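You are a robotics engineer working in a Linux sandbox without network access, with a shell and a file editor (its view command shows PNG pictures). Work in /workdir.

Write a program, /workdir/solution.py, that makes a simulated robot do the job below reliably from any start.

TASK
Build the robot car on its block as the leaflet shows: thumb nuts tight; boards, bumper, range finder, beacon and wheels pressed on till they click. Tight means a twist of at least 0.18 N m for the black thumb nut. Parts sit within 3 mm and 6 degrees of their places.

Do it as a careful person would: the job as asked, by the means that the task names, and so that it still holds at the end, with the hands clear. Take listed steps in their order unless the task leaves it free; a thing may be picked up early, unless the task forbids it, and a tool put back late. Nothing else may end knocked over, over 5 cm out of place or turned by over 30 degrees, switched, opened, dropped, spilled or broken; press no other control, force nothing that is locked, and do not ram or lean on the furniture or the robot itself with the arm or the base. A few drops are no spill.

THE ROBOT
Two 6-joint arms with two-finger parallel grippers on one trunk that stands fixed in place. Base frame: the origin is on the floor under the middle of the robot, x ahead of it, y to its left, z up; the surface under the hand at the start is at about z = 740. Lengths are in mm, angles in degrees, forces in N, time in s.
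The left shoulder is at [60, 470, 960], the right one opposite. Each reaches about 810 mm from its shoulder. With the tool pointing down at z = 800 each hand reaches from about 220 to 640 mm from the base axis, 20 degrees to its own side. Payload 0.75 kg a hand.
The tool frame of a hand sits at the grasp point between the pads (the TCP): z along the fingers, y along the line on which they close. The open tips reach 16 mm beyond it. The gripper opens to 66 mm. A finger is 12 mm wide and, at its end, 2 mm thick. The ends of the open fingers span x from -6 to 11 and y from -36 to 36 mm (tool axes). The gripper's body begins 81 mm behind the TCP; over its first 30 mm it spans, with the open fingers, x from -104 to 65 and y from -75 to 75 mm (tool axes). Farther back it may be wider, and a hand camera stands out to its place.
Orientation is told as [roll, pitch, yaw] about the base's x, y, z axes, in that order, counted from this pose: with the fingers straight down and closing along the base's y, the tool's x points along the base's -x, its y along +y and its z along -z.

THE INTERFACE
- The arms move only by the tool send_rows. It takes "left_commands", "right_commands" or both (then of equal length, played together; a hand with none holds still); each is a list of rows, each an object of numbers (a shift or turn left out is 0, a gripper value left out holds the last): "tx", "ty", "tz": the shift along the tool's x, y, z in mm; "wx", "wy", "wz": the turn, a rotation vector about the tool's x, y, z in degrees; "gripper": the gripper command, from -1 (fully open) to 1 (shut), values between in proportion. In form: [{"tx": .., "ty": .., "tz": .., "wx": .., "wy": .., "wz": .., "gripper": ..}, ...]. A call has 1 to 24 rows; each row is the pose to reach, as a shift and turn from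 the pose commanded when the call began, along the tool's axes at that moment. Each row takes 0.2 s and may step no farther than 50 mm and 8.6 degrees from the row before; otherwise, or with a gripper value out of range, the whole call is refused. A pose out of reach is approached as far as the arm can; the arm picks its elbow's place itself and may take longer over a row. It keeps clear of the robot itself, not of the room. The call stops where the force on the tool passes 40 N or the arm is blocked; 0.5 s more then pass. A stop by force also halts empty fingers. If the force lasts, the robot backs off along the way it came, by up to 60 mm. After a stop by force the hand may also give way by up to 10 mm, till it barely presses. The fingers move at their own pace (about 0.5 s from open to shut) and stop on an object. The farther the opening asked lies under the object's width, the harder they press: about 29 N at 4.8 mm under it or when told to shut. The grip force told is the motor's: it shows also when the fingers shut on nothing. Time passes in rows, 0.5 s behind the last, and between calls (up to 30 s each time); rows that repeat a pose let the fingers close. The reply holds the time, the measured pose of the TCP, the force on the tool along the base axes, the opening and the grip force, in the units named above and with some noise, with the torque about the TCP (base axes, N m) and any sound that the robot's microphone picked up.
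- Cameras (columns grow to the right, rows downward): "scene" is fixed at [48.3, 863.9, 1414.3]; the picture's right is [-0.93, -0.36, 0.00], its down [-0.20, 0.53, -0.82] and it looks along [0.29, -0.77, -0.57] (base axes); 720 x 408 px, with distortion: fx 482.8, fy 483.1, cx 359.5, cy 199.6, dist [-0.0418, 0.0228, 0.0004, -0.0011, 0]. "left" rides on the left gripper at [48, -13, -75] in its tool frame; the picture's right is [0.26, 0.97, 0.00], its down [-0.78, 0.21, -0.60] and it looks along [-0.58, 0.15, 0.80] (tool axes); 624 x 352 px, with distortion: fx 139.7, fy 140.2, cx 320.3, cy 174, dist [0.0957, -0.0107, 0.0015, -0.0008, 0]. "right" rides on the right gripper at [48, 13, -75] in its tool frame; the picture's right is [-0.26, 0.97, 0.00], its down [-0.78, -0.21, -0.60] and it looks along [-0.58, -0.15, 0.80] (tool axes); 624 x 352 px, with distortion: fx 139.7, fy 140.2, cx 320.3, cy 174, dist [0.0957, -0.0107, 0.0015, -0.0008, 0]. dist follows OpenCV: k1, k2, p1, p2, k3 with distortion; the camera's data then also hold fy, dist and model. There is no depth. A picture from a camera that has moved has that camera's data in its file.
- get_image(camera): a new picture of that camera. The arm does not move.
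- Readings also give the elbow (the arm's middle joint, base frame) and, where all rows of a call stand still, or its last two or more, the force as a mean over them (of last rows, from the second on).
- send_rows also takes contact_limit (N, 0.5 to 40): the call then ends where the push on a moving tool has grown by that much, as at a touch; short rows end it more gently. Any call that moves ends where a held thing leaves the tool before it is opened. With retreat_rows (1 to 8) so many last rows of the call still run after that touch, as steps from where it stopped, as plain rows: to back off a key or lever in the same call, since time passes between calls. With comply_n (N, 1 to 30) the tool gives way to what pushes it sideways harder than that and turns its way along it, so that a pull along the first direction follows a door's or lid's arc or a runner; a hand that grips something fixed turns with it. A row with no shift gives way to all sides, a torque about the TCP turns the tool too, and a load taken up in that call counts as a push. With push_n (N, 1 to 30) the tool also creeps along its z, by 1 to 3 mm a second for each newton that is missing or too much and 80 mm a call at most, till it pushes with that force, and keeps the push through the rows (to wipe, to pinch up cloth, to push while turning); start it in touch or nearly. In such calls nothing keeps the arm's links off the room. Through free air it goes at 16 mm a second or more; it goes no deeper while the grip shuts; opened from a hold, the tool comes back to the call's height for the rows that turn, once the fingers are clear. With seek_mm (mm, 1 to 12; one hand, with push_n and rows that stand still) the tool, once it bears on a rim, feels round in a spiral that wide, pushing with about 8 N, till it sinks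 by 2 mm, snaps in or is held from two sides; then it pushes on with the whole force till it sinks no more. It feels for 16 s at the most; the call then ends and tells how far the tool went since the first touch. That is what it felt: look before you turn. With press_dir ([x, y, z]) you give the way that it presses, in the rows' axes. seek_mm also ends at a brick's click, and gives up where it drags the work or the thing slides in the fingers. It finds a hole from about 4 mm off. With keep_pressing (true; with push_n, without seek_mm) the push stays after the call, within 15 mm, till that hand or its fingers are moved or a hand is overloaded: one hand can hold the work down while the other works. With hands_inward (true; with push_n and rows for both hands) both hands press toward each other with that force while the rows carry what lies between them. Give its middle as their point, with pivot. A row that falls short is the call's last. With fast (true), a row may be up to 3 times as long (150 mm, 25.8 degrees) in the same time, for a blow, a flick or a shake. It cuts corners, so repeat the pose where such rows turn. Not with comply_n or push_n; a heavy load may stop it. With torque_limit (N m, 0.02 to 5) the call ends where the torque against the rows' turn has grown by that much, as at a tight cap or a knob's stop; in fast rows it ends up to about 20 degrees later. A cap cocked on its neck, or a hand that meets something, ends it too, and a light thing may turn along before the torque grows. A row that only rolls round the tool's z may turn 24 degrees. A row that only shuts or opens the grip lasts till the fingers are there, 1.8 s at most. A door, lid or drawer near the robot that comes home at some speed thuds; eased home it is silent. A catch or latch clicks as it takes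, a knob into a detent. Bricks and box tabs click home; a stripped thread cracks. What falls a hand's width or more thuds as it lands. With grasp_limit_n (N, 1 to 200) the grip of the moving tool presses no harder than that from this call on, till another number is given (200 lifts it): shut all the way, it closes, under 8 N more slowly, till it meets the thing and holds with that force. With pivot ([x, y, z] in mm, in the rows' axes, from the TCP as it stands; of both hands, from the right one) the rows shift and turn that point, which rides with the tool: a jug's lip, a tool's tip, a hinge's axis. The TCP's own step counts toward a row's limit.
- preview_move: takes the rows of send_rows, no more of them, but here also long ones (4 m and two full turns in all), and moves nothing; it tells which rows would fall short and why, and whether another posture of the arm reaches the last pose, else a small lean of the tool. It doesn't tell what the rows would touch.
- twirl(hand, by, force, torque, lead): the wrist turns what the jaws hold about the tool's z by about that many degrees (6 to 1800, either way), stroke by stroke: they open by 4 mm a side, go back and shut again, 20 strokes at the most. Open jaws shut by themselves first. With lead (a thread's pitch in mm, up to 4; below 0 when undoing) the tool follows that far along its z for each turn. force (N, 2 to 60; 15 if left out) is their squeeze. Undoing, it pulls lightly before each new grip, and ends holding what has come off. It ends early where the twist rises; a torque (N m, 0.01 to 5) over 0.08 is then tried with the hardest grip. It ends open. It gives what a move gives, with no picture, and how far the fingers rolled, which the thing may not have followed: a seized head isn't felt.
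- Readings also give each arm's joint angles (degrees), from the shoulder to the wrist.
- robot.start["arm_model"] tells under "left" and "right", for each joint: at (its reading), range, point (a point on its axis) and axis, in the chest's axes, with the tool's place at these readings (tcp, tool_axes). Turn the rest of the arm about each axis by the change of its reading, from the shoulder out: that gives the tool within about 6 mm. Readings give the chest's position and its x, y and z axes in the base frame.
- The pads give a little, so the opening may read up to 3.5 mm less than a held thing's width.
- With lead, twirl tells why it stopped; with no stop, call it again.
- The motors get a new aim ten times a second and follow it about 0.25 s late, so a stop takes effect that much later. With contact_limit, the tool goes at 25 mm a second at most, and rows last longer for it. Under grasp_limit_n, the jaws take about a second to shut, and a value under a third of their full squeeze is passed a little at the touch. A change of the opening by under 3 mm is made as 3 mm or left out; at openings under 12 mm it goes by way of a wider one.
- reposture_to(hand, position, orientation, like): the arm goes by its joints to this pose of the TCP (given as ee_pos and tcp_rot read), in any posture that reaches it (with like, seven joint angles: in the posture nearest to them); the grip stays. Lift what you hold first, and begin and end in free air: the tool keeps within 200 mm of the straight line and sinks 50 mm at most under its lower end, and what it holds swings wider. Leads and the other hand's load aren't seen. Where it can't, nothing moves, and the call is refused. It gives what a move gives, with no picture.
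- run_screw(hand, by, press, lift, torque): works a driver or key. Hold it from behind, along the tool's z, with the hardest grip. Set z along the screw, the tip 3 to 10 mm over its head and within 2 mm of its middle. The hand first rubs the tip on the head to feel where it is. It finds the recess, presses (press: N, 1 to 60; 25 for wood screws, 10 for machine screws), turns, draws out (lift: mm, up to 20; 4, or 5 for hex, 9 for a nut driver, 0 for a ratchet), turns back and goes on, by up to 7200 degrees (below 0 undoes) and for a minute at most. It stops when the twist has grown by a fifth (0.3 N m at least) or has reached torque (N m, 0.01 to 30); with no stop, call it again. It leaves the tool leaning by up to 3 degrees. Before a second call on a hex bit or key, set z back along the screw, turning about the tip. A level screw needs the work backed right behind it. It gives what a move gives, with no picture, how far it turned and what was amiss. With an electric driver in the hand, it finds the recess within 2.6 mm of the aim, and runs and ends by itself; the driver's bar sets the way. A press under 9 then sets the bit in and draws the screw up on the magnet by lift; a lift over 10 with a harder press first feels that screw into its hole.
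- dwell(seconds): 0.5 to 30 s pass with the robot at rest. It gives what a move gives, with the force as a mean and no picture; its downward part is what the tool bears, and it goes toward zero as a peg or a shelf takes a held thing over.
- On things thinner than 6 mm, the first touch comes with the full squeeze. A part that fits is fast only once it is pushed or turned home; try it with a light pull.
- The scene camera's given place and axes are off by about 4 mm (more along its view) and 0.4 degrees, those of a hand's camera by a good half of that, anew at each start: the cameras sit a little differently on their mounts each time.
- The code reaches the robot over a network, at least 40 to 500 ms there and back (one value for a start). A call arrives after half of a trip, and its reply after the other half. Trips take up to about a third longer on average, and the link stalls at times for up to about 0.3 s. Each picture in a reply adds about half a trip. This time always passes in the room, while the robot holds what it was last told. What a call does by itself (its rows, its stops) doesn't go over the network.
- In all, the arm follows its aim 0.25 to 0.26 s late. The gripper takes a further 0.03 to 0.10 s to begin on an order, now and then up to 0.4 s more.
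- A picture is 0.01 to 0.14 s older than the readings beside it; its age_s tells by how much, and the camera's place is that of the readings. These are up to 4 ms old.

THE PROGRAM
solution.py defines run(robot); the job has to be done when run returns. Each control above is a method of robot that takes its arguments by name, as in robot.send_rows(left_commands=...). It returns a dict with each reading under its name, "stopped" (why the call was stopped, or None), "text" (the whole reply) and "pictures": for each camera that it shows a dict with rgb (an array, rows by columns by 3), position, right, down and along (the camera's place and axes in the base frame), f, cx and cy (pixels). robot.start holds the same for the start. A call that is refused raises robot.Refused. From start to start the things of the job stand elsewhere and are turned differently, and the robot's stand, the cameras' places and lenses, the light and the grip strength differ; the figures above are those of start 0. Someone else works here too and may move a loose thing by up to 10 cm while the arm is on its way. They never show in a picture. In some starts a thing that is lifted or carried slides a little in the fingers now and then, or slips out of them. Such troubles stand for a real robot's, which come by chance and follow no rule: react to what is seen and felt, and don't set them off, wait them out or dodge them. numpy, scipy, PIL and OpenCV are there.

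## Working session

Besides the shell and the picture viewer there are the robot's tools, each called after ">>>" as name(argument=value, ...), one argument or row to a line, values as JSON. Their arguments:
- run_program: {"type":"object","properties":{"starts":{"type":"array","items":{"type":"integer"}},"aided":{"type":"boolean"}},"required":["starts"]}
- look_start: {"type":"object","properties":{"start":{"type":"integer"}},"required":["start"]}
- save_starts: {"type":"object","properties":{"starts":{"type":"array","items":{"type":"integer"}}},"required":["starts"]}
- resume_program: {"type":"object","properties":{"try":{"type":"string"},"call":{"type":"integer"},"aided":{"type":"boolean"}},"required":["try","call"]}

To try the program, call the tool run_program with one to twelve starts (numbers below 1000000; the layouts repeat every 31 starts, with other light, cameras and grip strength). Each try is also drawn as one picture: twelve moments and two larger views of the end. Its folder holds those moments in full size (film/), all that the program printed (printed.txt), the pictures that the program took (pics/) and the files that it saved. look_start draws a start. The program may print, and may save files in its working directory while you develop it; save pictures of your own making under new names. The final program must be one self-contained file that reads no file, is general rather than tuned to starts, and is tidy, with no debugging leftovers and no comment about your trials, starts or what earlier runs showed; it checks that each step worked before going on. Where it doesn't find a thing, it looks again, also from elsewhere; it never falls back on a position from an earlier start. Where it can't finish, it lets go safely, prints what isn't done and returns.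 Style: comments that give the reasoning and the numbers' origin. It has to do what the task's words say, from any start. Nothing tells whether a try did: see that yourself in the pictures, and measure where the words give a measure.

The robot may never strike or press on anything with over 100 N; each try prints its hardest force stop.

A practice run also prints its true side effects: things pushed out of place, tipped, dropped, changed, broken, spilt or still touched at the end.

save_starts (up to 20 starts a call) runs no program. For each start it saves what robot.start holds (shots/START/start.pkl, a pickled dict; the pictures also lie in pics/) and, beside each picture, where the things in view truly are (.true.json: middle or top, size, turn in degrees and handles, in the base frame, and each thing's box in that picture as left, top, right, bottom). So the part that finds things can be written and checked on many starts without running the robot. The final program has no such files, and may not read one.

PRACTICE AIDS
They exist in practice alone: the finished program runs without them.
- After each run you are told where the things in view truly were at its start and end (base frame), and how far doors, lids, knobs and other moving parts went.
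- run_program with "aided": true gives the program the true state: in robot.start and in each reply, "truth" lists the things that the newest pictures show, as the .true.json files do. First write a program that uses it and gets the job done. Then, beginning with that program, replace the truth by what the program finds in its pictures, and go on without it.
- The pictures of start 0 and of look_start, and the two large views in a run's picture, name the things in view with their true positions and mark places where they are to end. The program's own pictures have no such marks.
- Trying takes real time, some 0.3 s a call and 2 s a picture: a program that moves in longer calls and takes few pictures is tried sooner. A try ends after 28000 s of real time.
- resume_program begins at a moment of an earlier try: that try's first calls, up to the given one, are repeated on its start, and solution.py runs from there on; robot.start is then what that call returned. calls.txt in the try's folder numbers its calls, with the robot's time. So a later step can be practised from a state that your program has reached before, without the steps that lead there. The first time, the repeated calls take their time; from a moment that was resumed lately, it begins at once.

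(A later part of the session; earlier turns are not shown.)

```bash
cd /workdir && sed -n 1,420p solution.py
```

```text
import contextlib
import copy
import functools
import itertools

import cv2
import numpy as np
from scipy.linalg import block_diag
from scipy.spatial import ConvexHull
from scipy.spatial.transform import Rotation

# ----------------------------------------------------------------------------------------------
# Poses: 4 x 4 matrices, mm and degrees.
# ----------------------------------------------------------------------------------------------

X, Y, Z = np.eye(3)


def turn(vector):
    """The rotation matrix of a rotation vector in degrees."""
    return cv2.Rodrigues(np.radians(np.array(vector, float)))[0]


def turn_of(R):
    """The rotation vector of a rotation matrix, in degrees."""
    return Rotation.from_matrix(R[:3, :3]).as_rotvec(degrees=True)


def pose(position=(0, 0, 0), R=np.eye(3)):
    T = np.eye(4)
    T[:3, :3], T[:3, 3] = R, position
    return T


def flat(x, y, z, yaw=0.0):
    """A level pose."""
    return pose((x, y, z), turn(Z * yaw))


def inverse(T):
    return pose(-T[:3, :3].T @ T[:3, 3], T[:3, :3].T)


def apply(T, points):
    return np.asarray(points, float) @ T[:3, :3].T + T[:3, 3]


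def step(six):
    """The pose of a shift and a rotation vector."""
    return pose(six[:3], turn(six[3:]))


def step_of(T):
    return np.r_[T[:3, 3], turn_of(T)]


def adjoint(T):
    """Turns a small six-step in the frame T into the same motion in the frame that T is given in."""
    R = T[:3, :3]
    return np.block([[R, np.radians(np.cross(T[:3, 3], R.T).T)], [np.zeros((3, 3)), R]])


def shifted(T, shift):
    """T, moved along the axes of the frame that it is given in."""
    return pose(T[:3, 3] + shift, T[:3, :3])


def grid(*ranges):
    """All combinations of these values, as rows."""
    return np.array(list(itertools.product(*ranges)), float)


def evenly(most, pitch):
    return np.arange(-most, most + 0.01, pitch)


def heading(vector):
    return np.degrees(np.arctan2(vector[1], vector[0]))


def wrap(angle, period=360.0):
    return (angle + period / 2) % period - period / 2


def norm(vector):
    return float(np.linalg.norm(vector))


class Solid:
    """A convex solid of one colour: its corners, and its faces as normal . x <= offset."""

    def __init__(self, corners, colour):
        self.corners = np.array(corners, float)
        planes = np.unique(ConvexHull(self.corners).equations.round(5), axis=0)
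        self.normals, self.offsets = planes[:, :3], -planes[:, 3]
        self.colour = np.array(colour, np.float32)


def box(xs, ys, zs, colour):
    return Solid(list(itertools.product(xs, ys, zs)), colour)


def prism(outline, ends, colour, axis=2):
    """An outline (in the two other coordinates) drawn out along an axis."""
    return Solid([np.insert(np.array(p, float), axis, e) for e in ends for p in outline], colour)


def circle(centre, radius, sides=16):
    a = (np.arange(sides) + 0.5) * 2 * np.pi / sides
    return np.array(centre) + np.c_[np.cos(a), np.sin(a)] * radius * 2 / (1 + np.cos(np.pi / sides))


def rod(centre, radius, ends, colour, axis=2, sides=16):
    return prism(circle(centre, radius, sides), ends, colour, axis)


def turned(profile, colour, axis=2, sides=16):
    """A body of revolution from (radius, height) pairs."""
    return Solid([np.insert(p, axis, h) for r, h in profile for p in circle((0, 0), r, sides)], colour)


def rounded(xs, ys, radius):
    """The outline of a rectangle with round corners."""
    return [(x - sx * radius * (1 - np.cos(a)), y - sy * radius * (1 - np.sin(a)))
            for x, sx in zip(xs, (-1, 1)) for y, sy in zip(ys, (-1, 1))
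            for a in np.linspace(0, np.pi / 2, 4)]


class Node:
    """Something with a pose T in its parent's frame, and solids if it can be seen.

    expected and covariance (of a six-step along its own axes) are what is known of T before a
    picture is fitted.
    """

    def __init__(self, name, T, solids=(), parent=None):
        self.name, self.T, self.solids, self.parent = name, T.copy(), list(solids), parent
        self.expected, self.covariance = T.copy(), np.eye(6)
        self.corners = np.vstack([s.corners for s in self.solids] or [np.zeros(3)])
        self.low, self.high = self.corners.min(0), self.corners.max(0)
        self.middle = (self.low + self.high) / 2
        self.radius = np.linalg.norm(self.corners - self.middle, axis=1).max()

    def world(self):
        return self.T if self.parent is None else self.parent.world() @ self.T

    def centre(self):
        return apply(self.world(), self.middle)

    def chain(self):
        return [self] + ([] if self.parent is None else self.parent.chain())

    def expect(self, spread, frame=None):
        """Take it to be where it is, give or take a spread along and about the axes of a frame."""
        A = np.eye(6) if frame is None else adjoint(inverse(self.world()) @ frame)
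        self.expected, self.covariance = self.T.copy(), A @ np.diag(np.square(spread)) @ A.T
        return self

    def attach(self, parent):
        """Hang this on another parent (None: the room) without moving it."""
        T = self.world()
        self.T, self.parent = (T if parent is None else inverse(parent.world()) @ T), parent


# ----------------------------------------------------------------------------------------------
# The kit. Sizes are measured from close pictures of the parts; colours are as they appear beside
# the table's top when that is balanced to TABLE. Each part is drawn as it sits in the car, whose
# frame has x toward the rear, y across and z up from the chassis; the origin is under its middle.
# ----------------------------------------------------------------------------------------------

TABLE, WALL, PAPER, WOOD = (150, 168, 176), (185, 183, 175), (235, 233, 222), (195, 160, 110)
BLUE, BLACK, DARK = (62, 118, 195), (52, 52, 52), (42, 42, 42)
YELLOW, RIM, BRASS, ORANGE, AMBER = (222, 190, 28), (135, 110, 18), (147, 127, 68), (226, 112, 48), (215, 138, 45)
WHITE, LIGHT, GREY, STEEL = (225, 225, 220), (195, 195, 193), (146, 146, 148), (155, 150, 140)
RED, GREEN, PURPLE, CREAM = (165, 48, 48), (52, 76, 62), (96, 66, 106), (195, 186, 155)
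SIDES = (-1, 1)


def mirrored(half):
    return half + [(x, -y) for x, y in half]


def bay(front, rear, side, leg, heights):
    """Four corner guides, 2 mm thick, round the space front..rear by -side..side."""
    return [wall for x, out in ((front, -1), (rear, 1)) for s in SIDES for wall in (
        box((x, x + 2 * out), (s * (side + 2), s * (side - leg)), heights, BLACK),
        box((x + 2 * out, x - leg * out), (s * side, s * (side + 2)), heights, BLACK))]


def chassis_model():
    end, narrow, wide, under = 113, 40, 54.9, (-2.3, 0)
    neck, hip, rump, corner = -45, 92, 104, 5.9
    solids = [prism(mirrored([(-end, narrow - corner), (corner - end, narrow), (end - corner, narrow),
                              (end, narrow - corner)]), under, BLUE),
              prism(mirrored([(-56.9, narrow), (neck, wide), (hip, wide), (rump, narrow)]), under, BLUE)]
    solids += bay(-110, -94, 20.9, 5.5, (0, 5.1))         # bumper
    solids += bay(-63.5, -18.5, 22.4, 7.5, (0, 5.6))  # driver board
    solids += bay(-11.6, 21.5, 29.9, 8.5, (0, 9))       # cell pack
    nose, tail, inner, outer, high = 24.2, 91, 31.9, 51.9, (0, 7.8)
    rails, slot, pitch, lane = ((44, 51.9), (71, 89)), -28.5, 20, 45.5
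    for s in SIDES:                                                  # motor bays and slots
        solids += [box(xs, (s * inner, s * outer), high, BLACK) for xs in ((nose - 2, nose), (tail, tail + 2))]
        solids += [box(xs, (s * a, s * b), high, BLACK) for xs in rails
                   for a, b in ((inner - 2, inner), (outer, outer + 2))]
        solids += [box((slot + k * pitch - 5.5, slot + k * pitch + 5.5), (s * (lane - 1.5), s * (lane + 1.5)),
                       (0, 0.05), (120, 135, 145)) for k in range(3)]
    return solids


def stud_model():
    """Only the threaded ends can be seen well: the polished shanks mirror the chassis."""
    radius, ends = 3.1, (44, 57)
    return [rod((s * 75, 0), radius, ends, LIGHT) for s in SIDES]


def block_model():
    floor, top, half, side, end, inner, outer = -43.7, -36.6, 51.8, 44.6, 127.3, 87, 116.6
    return [box((-end, end), (-half, half), (floor, top), WOOD)] + [
        box((s * inner, s * outer), (-side, side), (top, -3), WOOD) for s in SIDES]


def deck_model():
    top = 4.6
    solids = [prism(rounded((-114.5, 114.5), (-43, 43), 6.1), (0, top), LIGHT)]
    high = (top, 9.7)
    solids += bay(-111.6, -93.5, 15, 5.5, high)          # range finder
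    solids += bay(-58.6, -12.8, 38.9, 8.5, high)           # breadboard
    solids += bay(-3.9, 58.6, 39.8, 8.6, high)               # controller board
    front, rear, side, tall = 91.8, 111, 14.1, (top, 22.7)   # battery pocket
    solids += [box(xs, (-side - 2, side + 2), tall, BLACK) for xs in ((front - 2, front), (rear, rear + 2))]
    solids += [box((front, rear), (s * side, s * (side + 2)), tall, BLACK) for s in SIDES]
    solids += [box((front, rear), (-side, side), (top, top + 0.05), (70, 70, 70))]      # its floor is in the shade
    centre = (-74.6, -30)                                      # beacon ring
    inner, outer = circle(centre, 6.6, 10), circle(centre, 8.9, 10)
    solids += [prism([inner[k - 1], inner[k], outer[k - 1], outer[k]], high, BLACK) for k in range(10)]
    paint, y, barb, head, shaft = (top, top + 0.05), 28.4, -74.1, 9, 3.1
    solids += [prism([(-82.9, y), (barb, y - head), (barb, y + head)], paint, (215, 45, 40)),
               box((barb, -67.1), (y - shaft, y + shaft), paint, (215, 45, 40))]
    return solids + [rod((s * 75, 0), 3.5, paint, (95, 90, 85)) for s in SIDES]


def stand_model():
    """The wooden H that the deck comes on, in the deck's frame."""
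    return [box(xs, (-half, half), (-20, 0), WOOD) for xs, half in (((-74, -58), 25.5), ((-58, 45), 10), ((45, 61), 25.5))]


def motor_model(s):
    """s is the side of the car that it goes on; the long end of its shaft points there."""
    half, neck, can, cap, flats, strap = 9.1, -4.6, -15.4, -25.6, 8.5, 9.2

    def barrel(xs, radius, colour):
        return prism(np.clip(circle((0, 11), radius), (-flats, 0), (flats, 23)), xs, colour, 0)

    low, high, r = 7.8, 14.1, 9.5
    return [prism(rounded((neck, 32.3), (0, 21.6), 2.5), (-half, half), YELLOW, 1),
            barrel((can, neck), 10.3, YELLOW), barrel((cap, can), r, STEEL), barrel((-30.6, cap), r, DARK),
            box((-32.2, can), (-strap, strap), (low, high), (165, 165, 160)),
            rod((20.9, 11), 2.7, (s * -14, s * 21.6), WHITE, 1, 10)]


def clamp_model():
    half, under, top, block_end = 11.2, 5, 10, 31
    tab, inner, outer = 5.9, 16.1, 39.9
    return [prism(rounded((-half, half), (-51, 51), 6.2), (under, top), GREY),
            box((-half, half), (-block_end, block_end), (0, under), GREY),
            rod((0, 0), 3.5, (top, top + 0.05), DARK)] + [
        box((-tab, tab), (s * inner, s * outer), (top, 18), (162, 162, 164)) for s in SIDES]


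def cells_model():
    half, end, inside, apart, radius, top = 14.8, 28.9, 24.5, 8, 7.3, 29.6
    return ([box((-half, half), (s * inside, s * end), (0, top), DARK) for s in SIDES]
            + [rod((s * apart, z), radius, (-inside, inside), CREAM, 1, 12) for z in (7.5, 22.4) for s in SIDES]
            + [box((-1.5, 1.5), (-inside, inside), (0, 27.6), DARK)]
            + [box((-half, half), (-inside, inside), zs, DARK) for zs in ((0, 2), (12.1, 19))])


def driver_model():
    half, top, high, blue, sink, caps = 21.6, 5.9, 15.7, (62, 98, 165), 11, 14.7
    sides, inner, outer, ring, radius = (1.6, 12.1), 13.1, 20.3, 18.5, 4.1
    tips, spine, peak, paint = -21.2, -10.9, 29.5, (top, top + 0.05)
    fins = [((tips, spine), (y - 0.55, y + 0.55)) for y in np.linspace(-sink, sink, 6)] + [((spine, -7.3), (-sink, sink))]
    diodes, near, far = (-13.9, 1), 14.9, 18.7
    return ([box((-half, half), (-half, half), (0, top - 1.5), (200, 190, 175)),
             box((-half, half), (-half, half), (top - 1.5, top), (140, 44, 44)),
             box((14, 20.7), (-14.5, 1.4), (top, high), blue)]
            + [box(xs, ys, zs, colour) for xs, ys in fins
               for zs, colour in (((top, peak - 0.05), (50, 42, 42)), ((peak - 0.05, peak), (105, 100, 95)))]
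            + [rod(centre, radius, zs, colour, sides=10) for centre in ((3.5, -6.2), (9.4, 6.6))
               for zs, colour in (((top, caps - 0.05), (85, 50, 50)), ((caps - 0.05, caps), (205, 203, 195)))]
            + [box(sides, (s * inner, s * outer), (top, high), blue) for s in SIDES]
            + [box(diodes, (s * near, s * far), paint, (70, 42, 42)) for s in SIDES]
            + [rod((a * ring, b * ring), 2.6, paint, (150, 140, 130), sides=8) for a in SIDES for b in SIDES])


def bumper_model():
    half, under, end, strip = 6.7, 6.6, 49.9, 48.5
    return [prism(rounded((-half, half), (-end, end), 2), (under, 19.8), ORANGE),
            box((-10.8, -half), (-strip, strip), (7.6, 18.7), BLACK),
            box((-7, 7), (-20, 20), (0, under), ORANGE)]


def spacer_model(length):
    return [rod((0, 0), 7.8, (0, length), BRASS), rod((0, 0), 3.4, (-0.05, length + 0.05), (70, 55, 25))]


def nut_model():
    under, top = 5.2, 14.9
    return [rod((0, 0), 12.7, (under, top), BLACK, sides=20), rod((0, 0), 7, (0, under), BLACK),
            rod((0, 0), 3, (-0.05, top + 0.05), (15, 15, 15))]


def controller_model():
    half, end, tray, top, header = 30.3, 38.9, 8, 9.6, 17.7
    x, y, r = 11.4, 7.6, 7
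    return [box((-half, half), (-end, end), (0, tray), WHITE),
            box((-27, 27.1), (-35.9, 36), (tray, top), GREEN),
            box((-25.7, -23), (-15.7, 32.2), (top, header), DARK),
            box((23.4, 26), (-6, 32), (top, header), DARK),
            box((-18.9, -7), (-40, -23.9), (top, 20.4), LIGHT),
            box((10.2, 20.7), (-36, -27.1), (top, 19.2), DARK),
            box((0.2, 9.8), (23.6, 34), (top, 12), STEEL),
            rod((14.3, -11), 3.2, (top, 15), WHITE, sides=10),
            rod((13.1, -18.4), 3.2, (top, 15), WHITE, sides=10),
            box((-3.7, 0), (-25, -14.1), (top, 13), STEEL),
            prism([(x - r, y), (x + r, y), (x, y - r), (x, y + r)], (top, top + 1.5), (70, 70, 72))]


def breadboard_model():
    half, end, top, field, outer, hole_x, hole_y = 22, 38, 9.9, 29.1, 19.3, 16, 33.3
    paint, nub, nubs = (top, top + 0.05), 20.3, (0, 7)
    return ([box((-half, half), (-end, end), (0, top), WHITE),
             box((-2, 2), (-end - 1.5, -end), nubs, WHITE),
             box((-outer, outer), (-field, field), paint, (200, 200, 195)),
             box((-1.2, 1.2), (-field, field), (top, top + 0.1), (120, 120, 116))]
            + [box((-half - 1.5, -half), (s * nub - 2, s * nub + 2), nubs, WHITE) for s in SIDES]
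            + [rod((a * hole_x, b * hole_y), 2.3, paint, (110, 108, 102), sides=8) for a in SIDES for b in SIDES])


def battery_model():
    half, end, top = 8.5, 13, 46.1
    return [prism(rounded((-half, half), (-end, end), 2), (0, top), PURPLE),
            box((1.2 - half, half - 1.2), (1.2 - end, end - 1.2), (top, top + 0.05), BLACK)] + [
        rod((0, s * 6.4), 3.3, (top, top + 2), STEEL, sides=8) for s in SIDES]


def finder_model():
    foot, sole, back, board, half, plate = 13.8, 6.3, 9.5, 3.5, 22.2, 11.9
    eye, level, radius, mesh, front = 9.6, 18.6, 7.3, 5.5, -8.9
    return [box((back - 16, back), (-foot, foot), (0, sole), WHITE),
            box((board + 1.6, back), (-plate, plate), (sole, 23.2), WHITE),
            box((board, board + 1.6), (-half, half), (8.8, 26.9), (130, 48, 46))] + [
        solid for s in SIDES for solid in (rod((s * eye, level), radius, (front, board), (175, 175, 172), 0, 12),
                                           rod((s * eye, level), mesh, (front - 0.05, front), BLACK, 0, 12))]


def beacon_model():
    plug, base, radius, top = 4.8, 13.4, 8.1, 31.6
    return [rod((0, 0), 5.9, (0, plug), BLACK), rod((0, 0), 8.9, (plug, base), BLACK),
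            turned([(radius, base), (radius, top - 7), (0.85 * radius, top - 3.3), (0.5 * radius, top - 0.8),
                    (0.1, top)], AMBER)]


def wheel_model():
    """About its axle."""
    half, shoulder, tread, wall, rim = 12.7, 10, 32.5, 29.7, 25.7
    return [turned([(wall, -half), (tread, -shoulder), (tread, shoulder), (wall, half)], (50, 49, 49), 1, 24),
            rod((0, 0), rim, (-half - 0.05, half + 0.05), RIM, 1, 24)]


def leaflet_model():
    """An A3 card, from the middle of its lower edge; it leans back by 30 degrees."""
    return [prism([(0, 0), (2, 0), (150.5, 257), (148.5, 257)], (-210, 210), PAPER, 1)]


def finger_model(s):
    """In the tool's axes, from the inner face of its tip; s is its side. The wedge comes first."""
    tip, waist, root, grey = 16, -32.4, -55.2, (62, 62, 62)
    back, front, thick = -2.5, 7.8, 0.6
    back_waist, front_waist, inner_waist, outer_waist = -20, 17.1, 4.9, 23.5
    back_root, inner_root, outer_root = -28, 7.2, 26.9
    at_waist = [(x, s * y, waist) for x in (back_waist, front_waist) for y in (inner_waist, outer_waist)]
    knuckle = circle((16.7, -49.4), 9.6, 12)
    return [Solid([(x, s * y, tip) for x in (back, front) for y in (0, thick)] + at_waist, grey),
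            Solid(at_waist + [(x, s * y, root) for x in (back_root, 15) for y in (inner_root, outer_root)], grey),
            prism(knuckle, (s * inner_root, s * outer_root), grey, 1),
            box((-19.5, 18), (s * 7.7, s * 27.2), (-82, root), grey)]


# ----------------------------------------------------------------------------------------------
# Seeing: draw the models as the camera should see them, and move them till the edges agree.
# ----------------------------------------------------------------------------------------------

FOCAL, WIDTH, HEIGHT = 160.0, 640, 368      # the undistorted picture; it covers the whole lens
CENTRE = np.array([WIDTH - 1, HEIGHT - 1]) / 2
HALF_PROFILE = 3.0                          # px to each side of an edge: twice the worst blur
PROFILE_STEP = 0.5
EDGE_NOISE = 1.0                            # px; generous, as neighbouring points err together


class View:
    """One picture of a hand camera, undistorted and balanced, with the node of its camera."""

    def __init__(self, picture, camera, balance=(1, 1, 1), blur=1.1):
        lens = np.array([[picture["f"], 0, picture["cx"] - 0.3], [0, picture["fy"], picture["cy"] - 0.3], [0, 0, 1]])
        ideal = np.array([[FOCAL, 0, CENTRE[0]], [0, FOCAL, CENTRE[1]], [0, 0, 1]])
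        u, v = cv2.initUndistortRectifyMap(lens, np.array(picture["dist"], float), None, ideal,
                                           (WIDTH, HEIGHT), cv2.CV_32FC1)
        rgb = np.asarray(picture["rgb"], np.float32)
        self.image = cv2.remap(rgb, u, v, cv2.INTER_CUBIC, borderMode=cv2.BORDER_REPLICATE)
        self.image *= np.float32(balance)
        self.usable = (u > 1) & (v > 1) & (u < rgb.shape[1] - 2) & (v < rgb.shape[0] - 2)
        self.camera, self.blur = camera, blur

    def pixels(self, points):
        p = apply(inverse(self.camera.world()), points)
        return CENTRE + FOCAL * p[..., :2] / np.maximum(p[..., 2:], 1e-3)

    def on_level(self, pixels, z):
        """Where the rays through these pixels meet the level z."""
```

```bash
cd /workdir && cat src/c_vision.py | sed -n 28,280p
```

```text
    def pixels(self, points):
        p = apply(inverse(self.camera.world()), points)
        return CENTRE + FOCAL * p[..., :2] / np.maximum(p[..., 2:], 1e-3)

    def on_level(self, pixels, z):
        """Where the rays through these pixels meet the level z."""
        T, n = self.camera.world(), (np.asarray(pixels, float) - CENTRE) / FOCAL
        rays = n @ T[:3, :2].T + T[:3, 2]
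        return T[:3, 3] + rays * (z - T[2, 3]) / np.minimum(rays[..., 2:], -1e-3)

    def window(self, nodes, margin):
        """The part of the picture (left, top, right, bottom) that these nodes cover."""
        eye = inverse(self.camera.world())
        spans = [extent(apply(eye @ n.world(), n.corners)) for n in nodes]
        spans = np.array([s for s in spans if s is not None]).reshape(-1, 4)
        if not len(spans):
            return 0, 0, 0, 0
        low = np.clip(spans[:, :2].min(0) - margin, 0, (WIDTH, HEIGHT))
        high = np.clip(spans[:, 2:].max(0) + margin, 0, (WIDTH, HEIGHT))
        return (*low.astype(int), *np.ceil(high).astype(int))


def extent(corners):
    """The pixel box of a convex set of points in the camera's frame; None if it is out of view."""
    near = 3.0
    ahead = corners[:, 2] > near
    if not ahead.any():
        return None
    if not ahead.all():
        a, b = corners[ahead][:, None], corners[~ahead][None]
        cut = a + (b - a) * ((near - a[..., 2:]) / (b[..., 2:] - a[..., 2:]))
        corners = np.vstack([corners[ahead], cut.reshape(-1, 3)])
    p = CENTRE + FOCAL * corners[:, :2] / corners[:, 2:]
    low, high = p.min(0), p.max(0)
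    if high[0] < 0 or high[1] < 0 or low[0] > WIDTH or low[1] > HEIGHT:
        return None
    return low[0], low[1], high[0], high[1]


def draw(view, nodes, window=(0, 0, WIDTH, HEIGHT), fine=2):
    """Render nodes: colour, 1 / depth and the number of the solid, at fine x fine per pixel.

    Along a ray, 1 / depth of a plane is linear in the pixel. A convex solid is hit where the last
    face that the ray enters is nearer than the first that it leaves.
    """
    left, top, right, bottom = window
    xs = ((left - 0.5 + (np.arange((right - left) * fine) + 0.5) / fine - CENTRE[0]) / FOCAL).astype(np.float32)
    ys = ((top - 0.5 + (np.arange((bottom - top) * fine) + 0.5) / fine - CENTRE[1]) / FOCAL).astype(np.float32)
    nearness = np.zeros((len(ys), len(xs)), np.float32)
    face = np.zeros(nearness.shape, np.int32)
    colours, solid_of, owners = [np.float32([WALL])], [[-1]], []
    count, eye = 1, inverse(view.camera.world())
    for node in nodes:
        W = node.world()
        M = eye @ W
        for solid in node.solids:
            owners.append((node, solid))
            span = extent(apply(M, solid.corners))
            if span is None:
                continue
            u0, v0, u1, v1 = (int(min(max((s - o + 0.5) * fine + pad, 0), n)) for s, o, pad, n in
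                              zip(span, (left, top) * 2, (-1, -1, 2, 2), (len(xs), len(ys)) * 2))
            normals = solid.normals @ M[:3, :3].T
            offsets = solid.offsets + normals @ M[:3, 3]
            front = offsets < 0
            if u1 <= u0 or v1 <= v0 or not front.any():
                continue
            k = (normals / np.where(np.abs(offsets) < 1e-6, 1e-6, offsets)[:, None]).astype(np.float32)
            across = k[:, :1] * xs[u0:u1]
            down = k[:, 1:2] * ys[v0:v1] + k[:, 2:]
            entering = across[front][:, None, :] + down[front][:, :, None]
            enter = entering.min(0)
            leave = (across[~front][:, None, :] + down[~front][:, :, None]).max(0)
            hit = enter > np.maximum(leave, nearness[v0:v1, u0:u1], out=leave)
            shade = 0.72 + 0.28 * (solid.normals[front] @ W[2, :3])     # the light comes from above
            first = np.full(enter.shape, count, np.int32)
            for i in range(1, len(entering)):
                np.copyto(first, count + i, where=entering[i] == enter)
            np.copyto(nearness[v0:v1, u0:u1], enter, where=hit)
            np.copyto(face[v0:v1, u0:u1], first, where=hit)
            colours.append(np.float32(shade[:, None] * solid.colour))
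            solid_of.append([len(owners) - 1] * len(shade))
            count += len(shade)
    return np.vstack(colours).take(face, 0), nearness, np.concatenate(solid_of).take(face), owners


def soften(colour, fine, blur):
    small = cv2.resize(colour, None, fx=1 / fine, fy=1 / fine, interpolation=cv2.INTER_AREA)
    return cv2.GaussianBlur(small, (0, 0), blur, borderType=cv2.BORDER_REPLICATE)


def profiles(image, pixels, normals, half):
    """The colours on short lines across edges, each averaged over 2 px along its edge."""
    line = np.arange(-half, half + 0.01, PROFILE_STEP)
    at = pixels[:, None] + normals[:, None] * line[:, None]
    along = (normals[:, ::-1] * (1, -1))[:, None]
    return sum(cv2.remap(image, np.float32(at + side * along), None, cv2.INTER_LINEAR,
                         borderMode=cv2.BORDER_REPLICATE) for side in (-0.8, 0, 0.8)) / 3


class Edges:
    """Points on the drawn edges of the wanted nodes, and how well the picture matches each of
    them at every shift across the edge, up to reach pixels."""

    def __init__(self, view, nodes, wanted, reach):
        self.view, self.count = view, 0
        left, top, right, bottom = window = view.window(wanted, HALF_PROFILE + 3)
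        if right - left < 8 or bottom - top < 8:
            return
        colour, nearness, number, owners = draw(view, nodes, window)
        drawn = soften(colour, 2, view.blur)
        rank = np.array([nodes.index(n) for n, _ in owners] + [-1])
        is_wanted = np.array([n in wanted for n, _ in owners] + [False])

        # An edge belongs to the nearer solid; where two touch, to the node that is listed later.
        grey = colour @ np.float32([1.0, 1.3, 0.7])
        found = []
        for dv, du in ((0, 1), (1, 0)):
            v, u = np.nonzero(np.abs(grey[dv:, du:] - grey[:len(grey) - dv, :grey.shape[1] - du]) > 12)
            a, b = number[v, u], number[v + dv, u + du]
            second = nearness[v + dv, u + du] > nearness[v, u] * (1 + 0.02 * np.sign(rank[a] - rank[b]))
            own = np.where(second, b, a)
            near = np.where(second, nearness[v + dv, u + du], nearness[v, u])
            found.append(np.c_[(u + du / 2) / 2 - 0.25, (v + dv / 2) / 2 - 0.25, near, own][is_wanted[own]])
        found = np.vstack(found)

        # Keep the clearest straight piece of edge in each cell of 3 px.
        gx, gy = (cv2.Sobel(drawn, cv2.CV_32F, *d, scale=1 / 8) for d in ((1, 0), (0, 1)))
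        u, v = np.round(found[:, :2]).astype(int).T
        xx, xy, yy = (cv2.blur((p * q) @ np.ones(3, np.float32), (3, 3))[v, u]
                      for p, q in ((gx, gx), (gx, gy), (gy, gy)))
        clear = np.hypot(xx - yy, 2 * xy)
        usable = cv2.erode(view.usable.astype(np.uint8), np.ones((7, 7)))[v + top, u + left] > 0
        keep = np.nonzero(usable & (clear > 0.6 * (xx + yy)) & (clear > 25))[0]
        keep = keep[np.argsort(-clear[keep])]
        keep = keep[np.unique(u[keep] // 3 * 1000 + v[keep] // 3, return_index=True)[1]]
        if not len(keep):
            return
        angle = 0.5 * np.arctan2(2 * xy, xx - yy)[keep]
        self.normals, local = np.c_[np.cos(angle), np.sin(angle)], found[keep, :2]
        self.pixels, self.count = local + (left, top), len(keep)
        self.solids = [owners[int(i)][1] for i in found[keep, 3]]
        self.nodes, self.owner = nodes, rank[found[keep, 3].astype(int)]
        rays = np.c_[(self.pixels - CENTRE) / FOCAL, np.ones(len(keep))]
        depth, T = 1 / found[keep, 2:3], view.camera.world()
        self.points = apply(T, rays * depth)
        # How many pixels a point's picture moves across its edge per mm, along the room's axes.
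        self.slopes = np.c_[self.normals, -(self.normals * rays[:, :2]).sum(1)] * FOCAL / depth @ T[:3, :3].T

        # Correlation ignores light and shade; contrast and hue have to be of the right kind, too.
        model = profiles(drawn, local, self.normals, HALF_PROFILE)
        seen = profiles(view.image, self.pixels, self.normals, HALF_PROFILE + reach)
        seen = np.lib.stride_tricks.sliding_window_view(seen, model.shape[1], 1)
        model_mean, seen_mean = model.mean(1), seen.mean(3)
        model, seen = model - model_mean[:, None], seen - seen_mean[..., None]
        model_size = np.sqrt((model ** 2).sum((1, 2)))[:, None] + 1e-3
        seen_size = np.sqrt(np.einsum("nscl,nscl->ns", seen, seen)) + 1e-3
        self.correlation = np.einsum("nlc,nscl->ns", model, seen) / model_size / seen_size
        tint = np.log((seen_mean + 12).clip(1) / (model_mean[:, None] + 12))
        light = tint.mean(2)
        shade = np.clip(np.median(light), -0.7, 0.2)                  # the hand shades what is near it
        self.score = (np.clip((self.correlation - 0.5) / 0.5, 0, 1) ** 2
                      * np.exp(-0.5 * ((np.log(seen_size / model_size) - light) / 0.9) ** 2
                               - 0.5 * ((light - shade) / 0.7) ** 2 - 0.5 * tint.var(2) / 0.2 ** 2))
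        self.strength = np.minimum(model_size[:, 0] / (model_mean.mean(1) + 12), 2.0)
        self.shifts = np.arange(-reach, reach + 0.01, PROFILE_STEP)

        # The three best peaks of each point, placed between the samples by a parabola.
        before, mid, after = self.correlation[:, :-2], self.correlation[:, 1:-1], self.correlation[:, 2:]
        height = np.where((mid >= before) & (mid > after), self.score[:, 1:-1], 0)
        place = self.shifts[1:-1] + PROFILE_STEP * 0.5 * (after - before) / np.maximum(2 * mid - before - after, 1e-6)
        best = np.argsort(-height, 1)[:, :3]
        self.peak_shift = np.take_along_axis(place, best, 1).clip(-reach, reach)
        self.peak_score = np.take_along_axis(height, best, 1)

    def jacobian(self, free):
        """Pixels across each edge per mm and degree of the free nodes' own six steps."""
        J = np.zeros((self.count, 6 * len(free)))
        for i, node in enumerate(free):
            moves = np.array([node in n.chain() for n in self.nodes], float)[self.owner]
            moves -= node in self.view.camera.chain()
            W = node.world()
            slopes, arms = self.slopes @ W[:3, :3], apply(inverse(W), self.points)
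            J[:, 6 * i:6 * i + 6] = np.c_[slopes, np.cross(arms, slopes) * np.pi / 180] * moves[:, None]
        return J

    def of(self, node):
        return self.owner == self.nodes.index(node)

    def targets(self, predicted, width):
        """For each point the peak that best suits the predicted shift, and its weight."""
        weights = self.peak_score / (1 + ((self.peak_shift - predicted[:, None]) / width) ** 2) ** 2
        best = weights.argmax(1)[:, None]
        return np.take_along_axis(self.peak_shift, best, 1)[:, 0], np.take_along_axis(weights, best, 1)[:, 0]


def fit(views, nodes, free, wanted, reaches=(6, 3)):
    """Move the free nodes till the edges of the wanted ones lie on those of the pictures.

    The free nodes are left with their new covariance. Returns for each wanted node how well its
    edge points were found where they belong (0 to 1) and how many there are.
    """
    prior = np.linalg.inv(block_diag(*(node.covariance for node in free)))
    for reach in reaches:
        sets = [e for e in (Edges(view, nodes, wanted, reach) for view in views) if e.count]
        jacobians = [e.jacobian(free) for e in sets]
        offset = np.concatenate([step_of(inverse(node.expected) @ node.T) for node in free])
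        move = np.zeros(len(prior))
        for width in np.geomspace(reach * 0.7, max(reach * 0.15, 0.6), 7):
            H, g = prior.copy(), -prior @ offset
            for edges, J in zip(sets, jacobians):
                shift, weight = edges.targets(J @ move, width)
                weight = weight / EDGE_NOISE ** 2
                H += J.T @ (J * weight[:, None])
                g += J.T @ (weight * shift)
            move = np.linalg.solve(H, g)
        for i, node in enumerate(free):
            node.T = node.T @ step(move[6 * i:6 * i + 6])
    covariance = np.linalg.inv(H)
    for i, node in enumerate(free):
        node.covariance = covariance[6 * i:6 * i + 6, 6 * i:6 * i + 6]
    agreement = {}
    for node in wanted:
        found, strength = np.hstack([np.array([e.targets(J @ move, 1.5)[1], e.strength])[:, e.of(node)]
                                     for e, J in zip(sets, jacobians)] + [np.zeros((2, 0))])
        agreement[node] = (found @ strength / (strength.sum() + 1e-9), len(found))
    return agreement


def snap(view, nodes, wanted, node, steps, reach, odds=1.0):
    """Try the node at each of these six-steps from where it is and move it to the best one."""
    edges = Edges(view, nodes, wanted, reach)
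    if not edges.count:
        return
    some = np.arange(0, edges.count, 1 + edges.count // 400)
    shifts = steps @ edges.jacobian([node])[some].T
    index = np.round((shifts + reach) / PROFILE_STEP).astype(int).clip(-1, len(edges.shifts))
    total = np.pad(edges.score, ((0, 0), (0, 1)))[some, index].mean(1) * odds
    node.T = node.T @ step(steps[total.argmax()])


def rather(view, nodes, node, other):
    """Compare pixel by pixel, for details too small to have edges: above 0 if the picture is more
    like the node as it is, below 0 if it is more like the node at the other pose."""
    left, top, right, bottom = window = view.window([node], 8)
    drawn = []
    for node.T in (other, node.T):
        drawn.append(soften(draw(view, nodes, window)[0], 2, view.blur).sum(2))
    seen, mean, change = view.image[top:bottom, left:right].sum(2), (drawn[0] + drawn[1]) / 2, drawn[1] - drawn[0]
    light = cv2.GaussianBlur(seen, (0, 0), 4) / cv2.GaussianBlur(mean, (0, 0), 4)
    return float(((seen / light - mean) * change).sum())
```

```bash
cd /workdir && cat src/d_search.py
```

```text
# ----------------------------------------------------------------------------------------------
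# Searching: where would a model explain colours in the pictures that nothing known explains?
# ----------------------------------------------------------------------------------------------

TABLE_TOP = 740.0
MAP_CORNER, MAP_SIZE = (100, -700), (850, 1400)      # the table and a little more
FARTHEST = 420.0        # mm from a camera; beyond it a small part covers too few pixels
ANY_COLOUR = 0.65       # the cost of a wrong colour on a part, which has print, shine and blurred detail


def tones(colour):
    """Brightness and two hues on a log scale, so that shade changes only the first."""
    c = np.log(np.maximum(colour, 0) + np.float32(12))
    return np.stack([(c[..., 0] + c[..., 1] + c[..., 2]) / 3, c[..., 0] - c[..., 1], c[..., 2] - c[..., 1]], -1)


def unlike(seen, model):
    """From 0 for the same tone toward 1. Strong hues vary more, and dark ones are noisier."""
    hue = 0.022 + 0.25 * np.maximum(np.hypot(model[..., 1], model[..., 2]) - 0.14, 0) + 1.5 * np.exp(-model[..., 0])
    d = seen - model
    far = ((d[..., 0] / 0.25) ** 2 + (d[..., 1] ** 2 + d[..., 2] ** 2) / hue ** 2) ** 2
    return far / (far + 50)


def surface(solids, count):
    """About count points spread evenly over the outside: places, normals, colours, area of each."""
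    triangles, normals, colours = [], [], []
    for solid in solids:
        hull = ConvexHull(solid.corners)
        triangles.append(solid.corners[hull.simplices])
        normals.append(hull.equations[:, :3])
        colours += [solid.colour] * len(hull.simplices)
    triangles, normals, colours = np.vstack(triangles), np.vstack(normals), np.array(colours)
    areas = np.linalg.norm(np.cross(*(triangles[:, 1:] - triangles[:, :1]).swapaxes(0, 1)), axis=1) / 2
    n = np.arange(4 * count) + 0.5
    which = np.searchsorted(np.cumsum(areas), n / len(n) * areas.sum())
    a, b = np.sqrt(n * 0.7548777 % 1), n * 0.5698403 % 1              # a low-discrepancy sequence
    points = np.einsum("nk,nkd->nd", np.c_[1 - a, a * (1 - b), a * b], triangles[which])
    outside = np.nonzero(distance(solids, points + 0.02 * normals[which]) > 0)[0]
    keep = outside[np.linspace(0, len(outside) - 1, min(count, len(outside))).astype(int)]
    return points[keep], normals[which[keep]], colours[which[keep]], areas.sum() * len(outside) / len(n) / len(keep)


def distance(solids, points):
    """How far each point is outside the solids at least; below 0 inside."""
    beyond = np.vstack([s.normals for s in solids]) @ points.T - np.concatenate([s.offsets for s in solids])[:, None]
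    return np.maximum.reduceat(beyond, np.cumsum([0] + [len(s.offsets) for s in solids[:-1]])).min(0)


class Evidence:
    """A view whose camera stays where it was, and how badly known things explain each pixel."""

    def __init__(self, view, known, hand):
        hidden = draw(view, hand, fine=1)[1] > 0
        self.view = copy.copy(view)
        self.view.camera = Node("camera", view.camera.world())
        self.view.usable = view.usable & (cv2.dilate(hidden.astype(np.uint8), np.ones((9, 9))) == 0)
        colour, nearness = draw(self.view, known, fine=1)[:2]
        bare = self.view.usable & np.all(colour == TABLE, 2) & (nearness > 1 / 300)
        if bare.sum() > 5000:                                  # the exposure differs between pictures
            self.view.image = view.image * np.float32(TABLE / np.median(view.image[bare], 0))
        self.tones = tones(cv2.GaussianBlur(self.view.image, (0, 0), 0.7))
        self.unexplained, self.nearness = np.zeros((2, HEIGHT, WIDTH), np.float32)
        self.explain(known)

    def explain(self, known, window=(0, 0, WIDTH, HEIGHT)):
        left, top, right, bottom = window
        if right > left and bottom > top:
            colour, nearness = draw(self.view, known, window, 1)[:2]
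            there = np.s_[top:bottom, left:right]
            self.unexplained[there] = unlike(self.tones[there], tones(soften(colour, 1, self.view.blur)))
            self.nearness[there] = np.where(self.view.usable[there], nearness, 1)

    def pixels(self, points):
        """For points in the camera's frame: their pixels' flat indices, and whether they show."""
        depth = np.maximum(points[..., 2], 1)
        u = (points[..., 0] / depth * FOCAL + (CENTRE[0] + 0.5)).clip(0, WIDTH - 1).astype(np.int32)
        v = (points[..., 1] / depth * FOCAL + (CENTRE[1] + 0.5)).clip(0, HEIGHT - 1).astype(np.int32)
        index = v * WIDTH + u
        return index, (self.nearness.take(index) * (depth - 8) < 1) & (depth > 20)

    def gains(self, palette):
        """How much better each of these colours would explain each pixel, as one row."""
        return np.concatenate([(self.unexplained - np.minimum(unlike(self.tones, tone), ANY_COLOUR)).ravel()
                               for tone in tones(np.float32(0.88 * palette))])


def showing(node, evidence):
    """The views that show a thing's middle, the nearest first."""
    views = [e.view for e in evidence if e.pixels(apply(inverse(e.view.camera.T), node.centre()))[1]]
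    return sorted(views, key=lambda view: norm(view.camera.T[:3, 3] - node.centre()))


def oddness(evidence, points):
    """How unexplained each point looks on the whole, over the pictures that show it."""
    total, weight = np.zeros((2, len(points)))
    for e in evidence:
        p = apply(inverse(e.view.camera.T), points)
        index, shows = e.pixels(p)
        away = np.linalg.norm(p, axis=1)
        w = shows * (away < FARTHEST) / away ** 2
        total, weight = total + w * e.unexplained.take(index), weight + w
    return total / (weight + 1e-9)


def scores(evidence, skin, poses, shifts):
    """For each pose and shift of a thing, how much better it explains its pixels (-1 to 1)."""
    points, normals, colours, area = skin
    palette, colour_of = np.unique(colours, axis=0, return_inverse=True)
    total, weight = np.zeros((2, len(poses), len(shifts)), np.float32)
    for e in evidence:
        eye = inverse(e.view.camera.T)
        moved = np.float32(shifts @ eye[:3, :3].T)
        centres = moved + apply(eye @ poses[0], points.mean(0))
        away = np.linalg.norm(centres, axis=1)
        near = np.nonzero((away < FARTHEST) & (centres[:, 2] > 0.2 * away))[0]
        if not len(near):
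            continue
        toward = np.float32(-centres[near] / away[near, None] ** 3 * area * FOCAL ** 2)
        gains = e.gains(palette)
        for k, T in enumerate(poses):
            up = normals @ T[2, :3] > -0.5
            M = eye @ T
            index, shows = e.pixels(moved[near, None] + np.float32(apply(M, points[up])))
            w = np.maximum(toward @ np.float32(M[:3, :3] @ normals[up].T), 0) * shows
            total[k, near] += (w * gains.take(index + colour_of.ravel()[up] * WIDTH * HEIGHT)).sum(1)
            weight[k, near] += w.sum(1)
    return total / (weight + area * len(points) * 0.03)      # a glimpse of a corner counts for little


def lattice(xs, ys, pitch):
    return grid(np.arange(xs[0], xs[1] + 0.1, pitch), np.arange(ys[0], ys[1] + 0.1, pitch), [0])


def relief(nodes):
    """How high things rise over the table, as a map with cells of 1 mm."""
    heights = np.zeros(MAP_SIZE, np.uint8)
    for corners in sorted((apply(n.world(), s.corners) for n in nodes for s in n.solids), key=lambda c: c[:, 2].max()):
        outline = cv2.convexHull(np.stack(on_map(corners)[::-1], 1))
        cv2.fillConvexPoly(heights, outline, int(np.clip(corners[:, 2].max() - TABLE_TOP, 0, 255)))
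    return heights


def on_map(points):
    return tuple(np.int32(points[..., k] - MAP_CORNER[k]).clip(0, MAP_SIZE[k] - 1) for k in (0, 1))


def search(evidence, skin, rests, yaws, shifts):
    """The best of these resting poses, turns and shifts, then of finer steps round it."""
    points = apply(rests[0], skin[0])
    middle = points.mean(0)
    shifts = shifts[oddness(evidence, shifts + middle) > 0.4]
    if not len(shifts):
        return -1.0, None
    # A thing has table round it; a patch of something large and unknown has not.
    ring = np.c_[circle(middle[:2], np.linalg.norm(points - middle, axis=1).max() + 10, 12), np.full(12, TABLE_TOP)]
    crowded = oddness(evidence, (shifts[:, None] + ring).reshape(-1, 3)).reshape(-1, 12).mean(1)
    poses = [flat(0, 0, 0, yaw) @ rest for rest in rests for yaw in yaws]
    for _ in range(2):
        table = scores(evidence, skin, [shifted(T, shifts[0]) for T in poses], shifts - shifts[0]) - 0.3 * crowded
        k, n = np.unravel_index(table.argmax(), table.shape)
        best, score, crowded = shifted(poses[k], shifts[n]), float(table[k, n]), np.ravel(crowded)[n % np.size(crowded)]
        poses = [flat(0, 0, 0, yaw) @ poses[k] for yaw in ((-9, -6, -3, 0, 3, 6, 9) if len(yaws) > 1 else (0,))]
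        shifts = shifts[n] + lattice((-6, 6), (-6, 6), 1.5)
    return score, best


class Sieve:
    """Finds a thing in any attitude: it keeps the poses that explain their pixels best, scatters new
    ones round them, and so on, ever more closely."""

    def __init__(self, evidence, node):
        points, normals, colours, _ = surface(node.solids, 160)
        palette, colour_of = np.unique(colours, axis=0, return_inverse=True)
        self.points, self.normals = np.float32(points - node.middle), np.float32(normals)
        self.ring = np.float32(np.c_[circle((0, 0), node.radius + 10, 12), np.zeros(12)])
        self.evidence, self.gains = evidence, [e.gains(palette) for e in evidence]
        self.middle, self.radius, self.page = node.middle, node.radius, colour_of.ravel() * WIDTH * HEIGHT
        self.random = np.random.default_rng(0)

    def worth(self, turns, places):
        """About 0.4 to 0.8 for the right pose. A thing shows a quarter of its surface on average."""
        total, weight = np.zeros((2, len(places)))
        for e, gains in zip(self.evidence, self.gains):
            eye = inverse(e.view.camera.T)
            centres = np.float32(apply(eye, places))
            away = np.linalg.norm(centres, axis=1)
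            near = np.nonzero((away < FARTHEST) & (centres[:, 2] > 0.2 * away))[0]
            R, centres, away = np.float32(eye[:3, :3] @ turns[near]).swapaxes(1, 2), centres[near, None], away[near]
            (index, shows), (ring, ring_shows) = e.pixels(self.points @ R + centres), e.pixels(self.ring + centres)
            facing = np.maximum(-((self.normals @ R) @ centres.swapaxes(1, 2))[..., 0] / away[:, None], 0)
            gain = 4 * (facing * shows * gains.take(index + self.page)).mean(1)
            total[near] += (gain - (ring_shows * e.unexplained.take(ring)).mean(1) / 2) / away ** 2
            weight[near] += e.view.usable.take(index).mean(1) / away ** 2
        return total / (weight + 1 / FARTHEST ** 2)

    def refine(self, turns, places, spreads, count):
        """Returns the best pose's worth and that pose. Spreads are in mm, and thrice that in degrees."""
        for spread in (*spreads, 0):
            worth = self.worth(turns, places)
            best = np.argsort(-worth)[np.arange(count) % min(count // 30, len(worth))]
            noise = self.random.normal(0, spread, (count, 6)) * (np.arange(count) >= count // 30)[:, None]
            turns = Rotation.from_rotvec(3 * noise[:, 3:], degrees=True).as_matrix() @ turns[best]
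            places = places[best] + noise[:, :3]
        return worth.max(), pose(places[0], turns[0]) @ pose(-self.middle)

    def leads(self, cells):
        """The best poses in up to eight different spots among these cells, the best first."""
        turns, leads = Rotation.from_quat(self.random.normal(size=(12000, 4))).as_matrix(), []
        places = self.random.choice(cells, len(turns))
        worth = self.worth(turns, places)
        while len(leads) < 8 and worth.max() > 0:
            near = np.linalg.norm(places - places[worth.argmax()], axis=1) < 25
            leads.append(self.refine(turns[near], places[near], (5, 4, 3, 2, 1.5), 1200))
            worth[near | (np.linalg.norm(places - apply(leads[-1][1], self.middle), axis=1) < self.radius)] = 0
        return [T for _, T in sorted(leads, key=lambda lead: -lead[0])]

    def near(self, place, turns):
        """The best pose near this place and one of these turns, after its worth."""
        return self.refine(np.array(turns), np.tile(place, (len(turns), 1)), (3, 2, 1.5, 1), 270 + 30 * len(turns))
```

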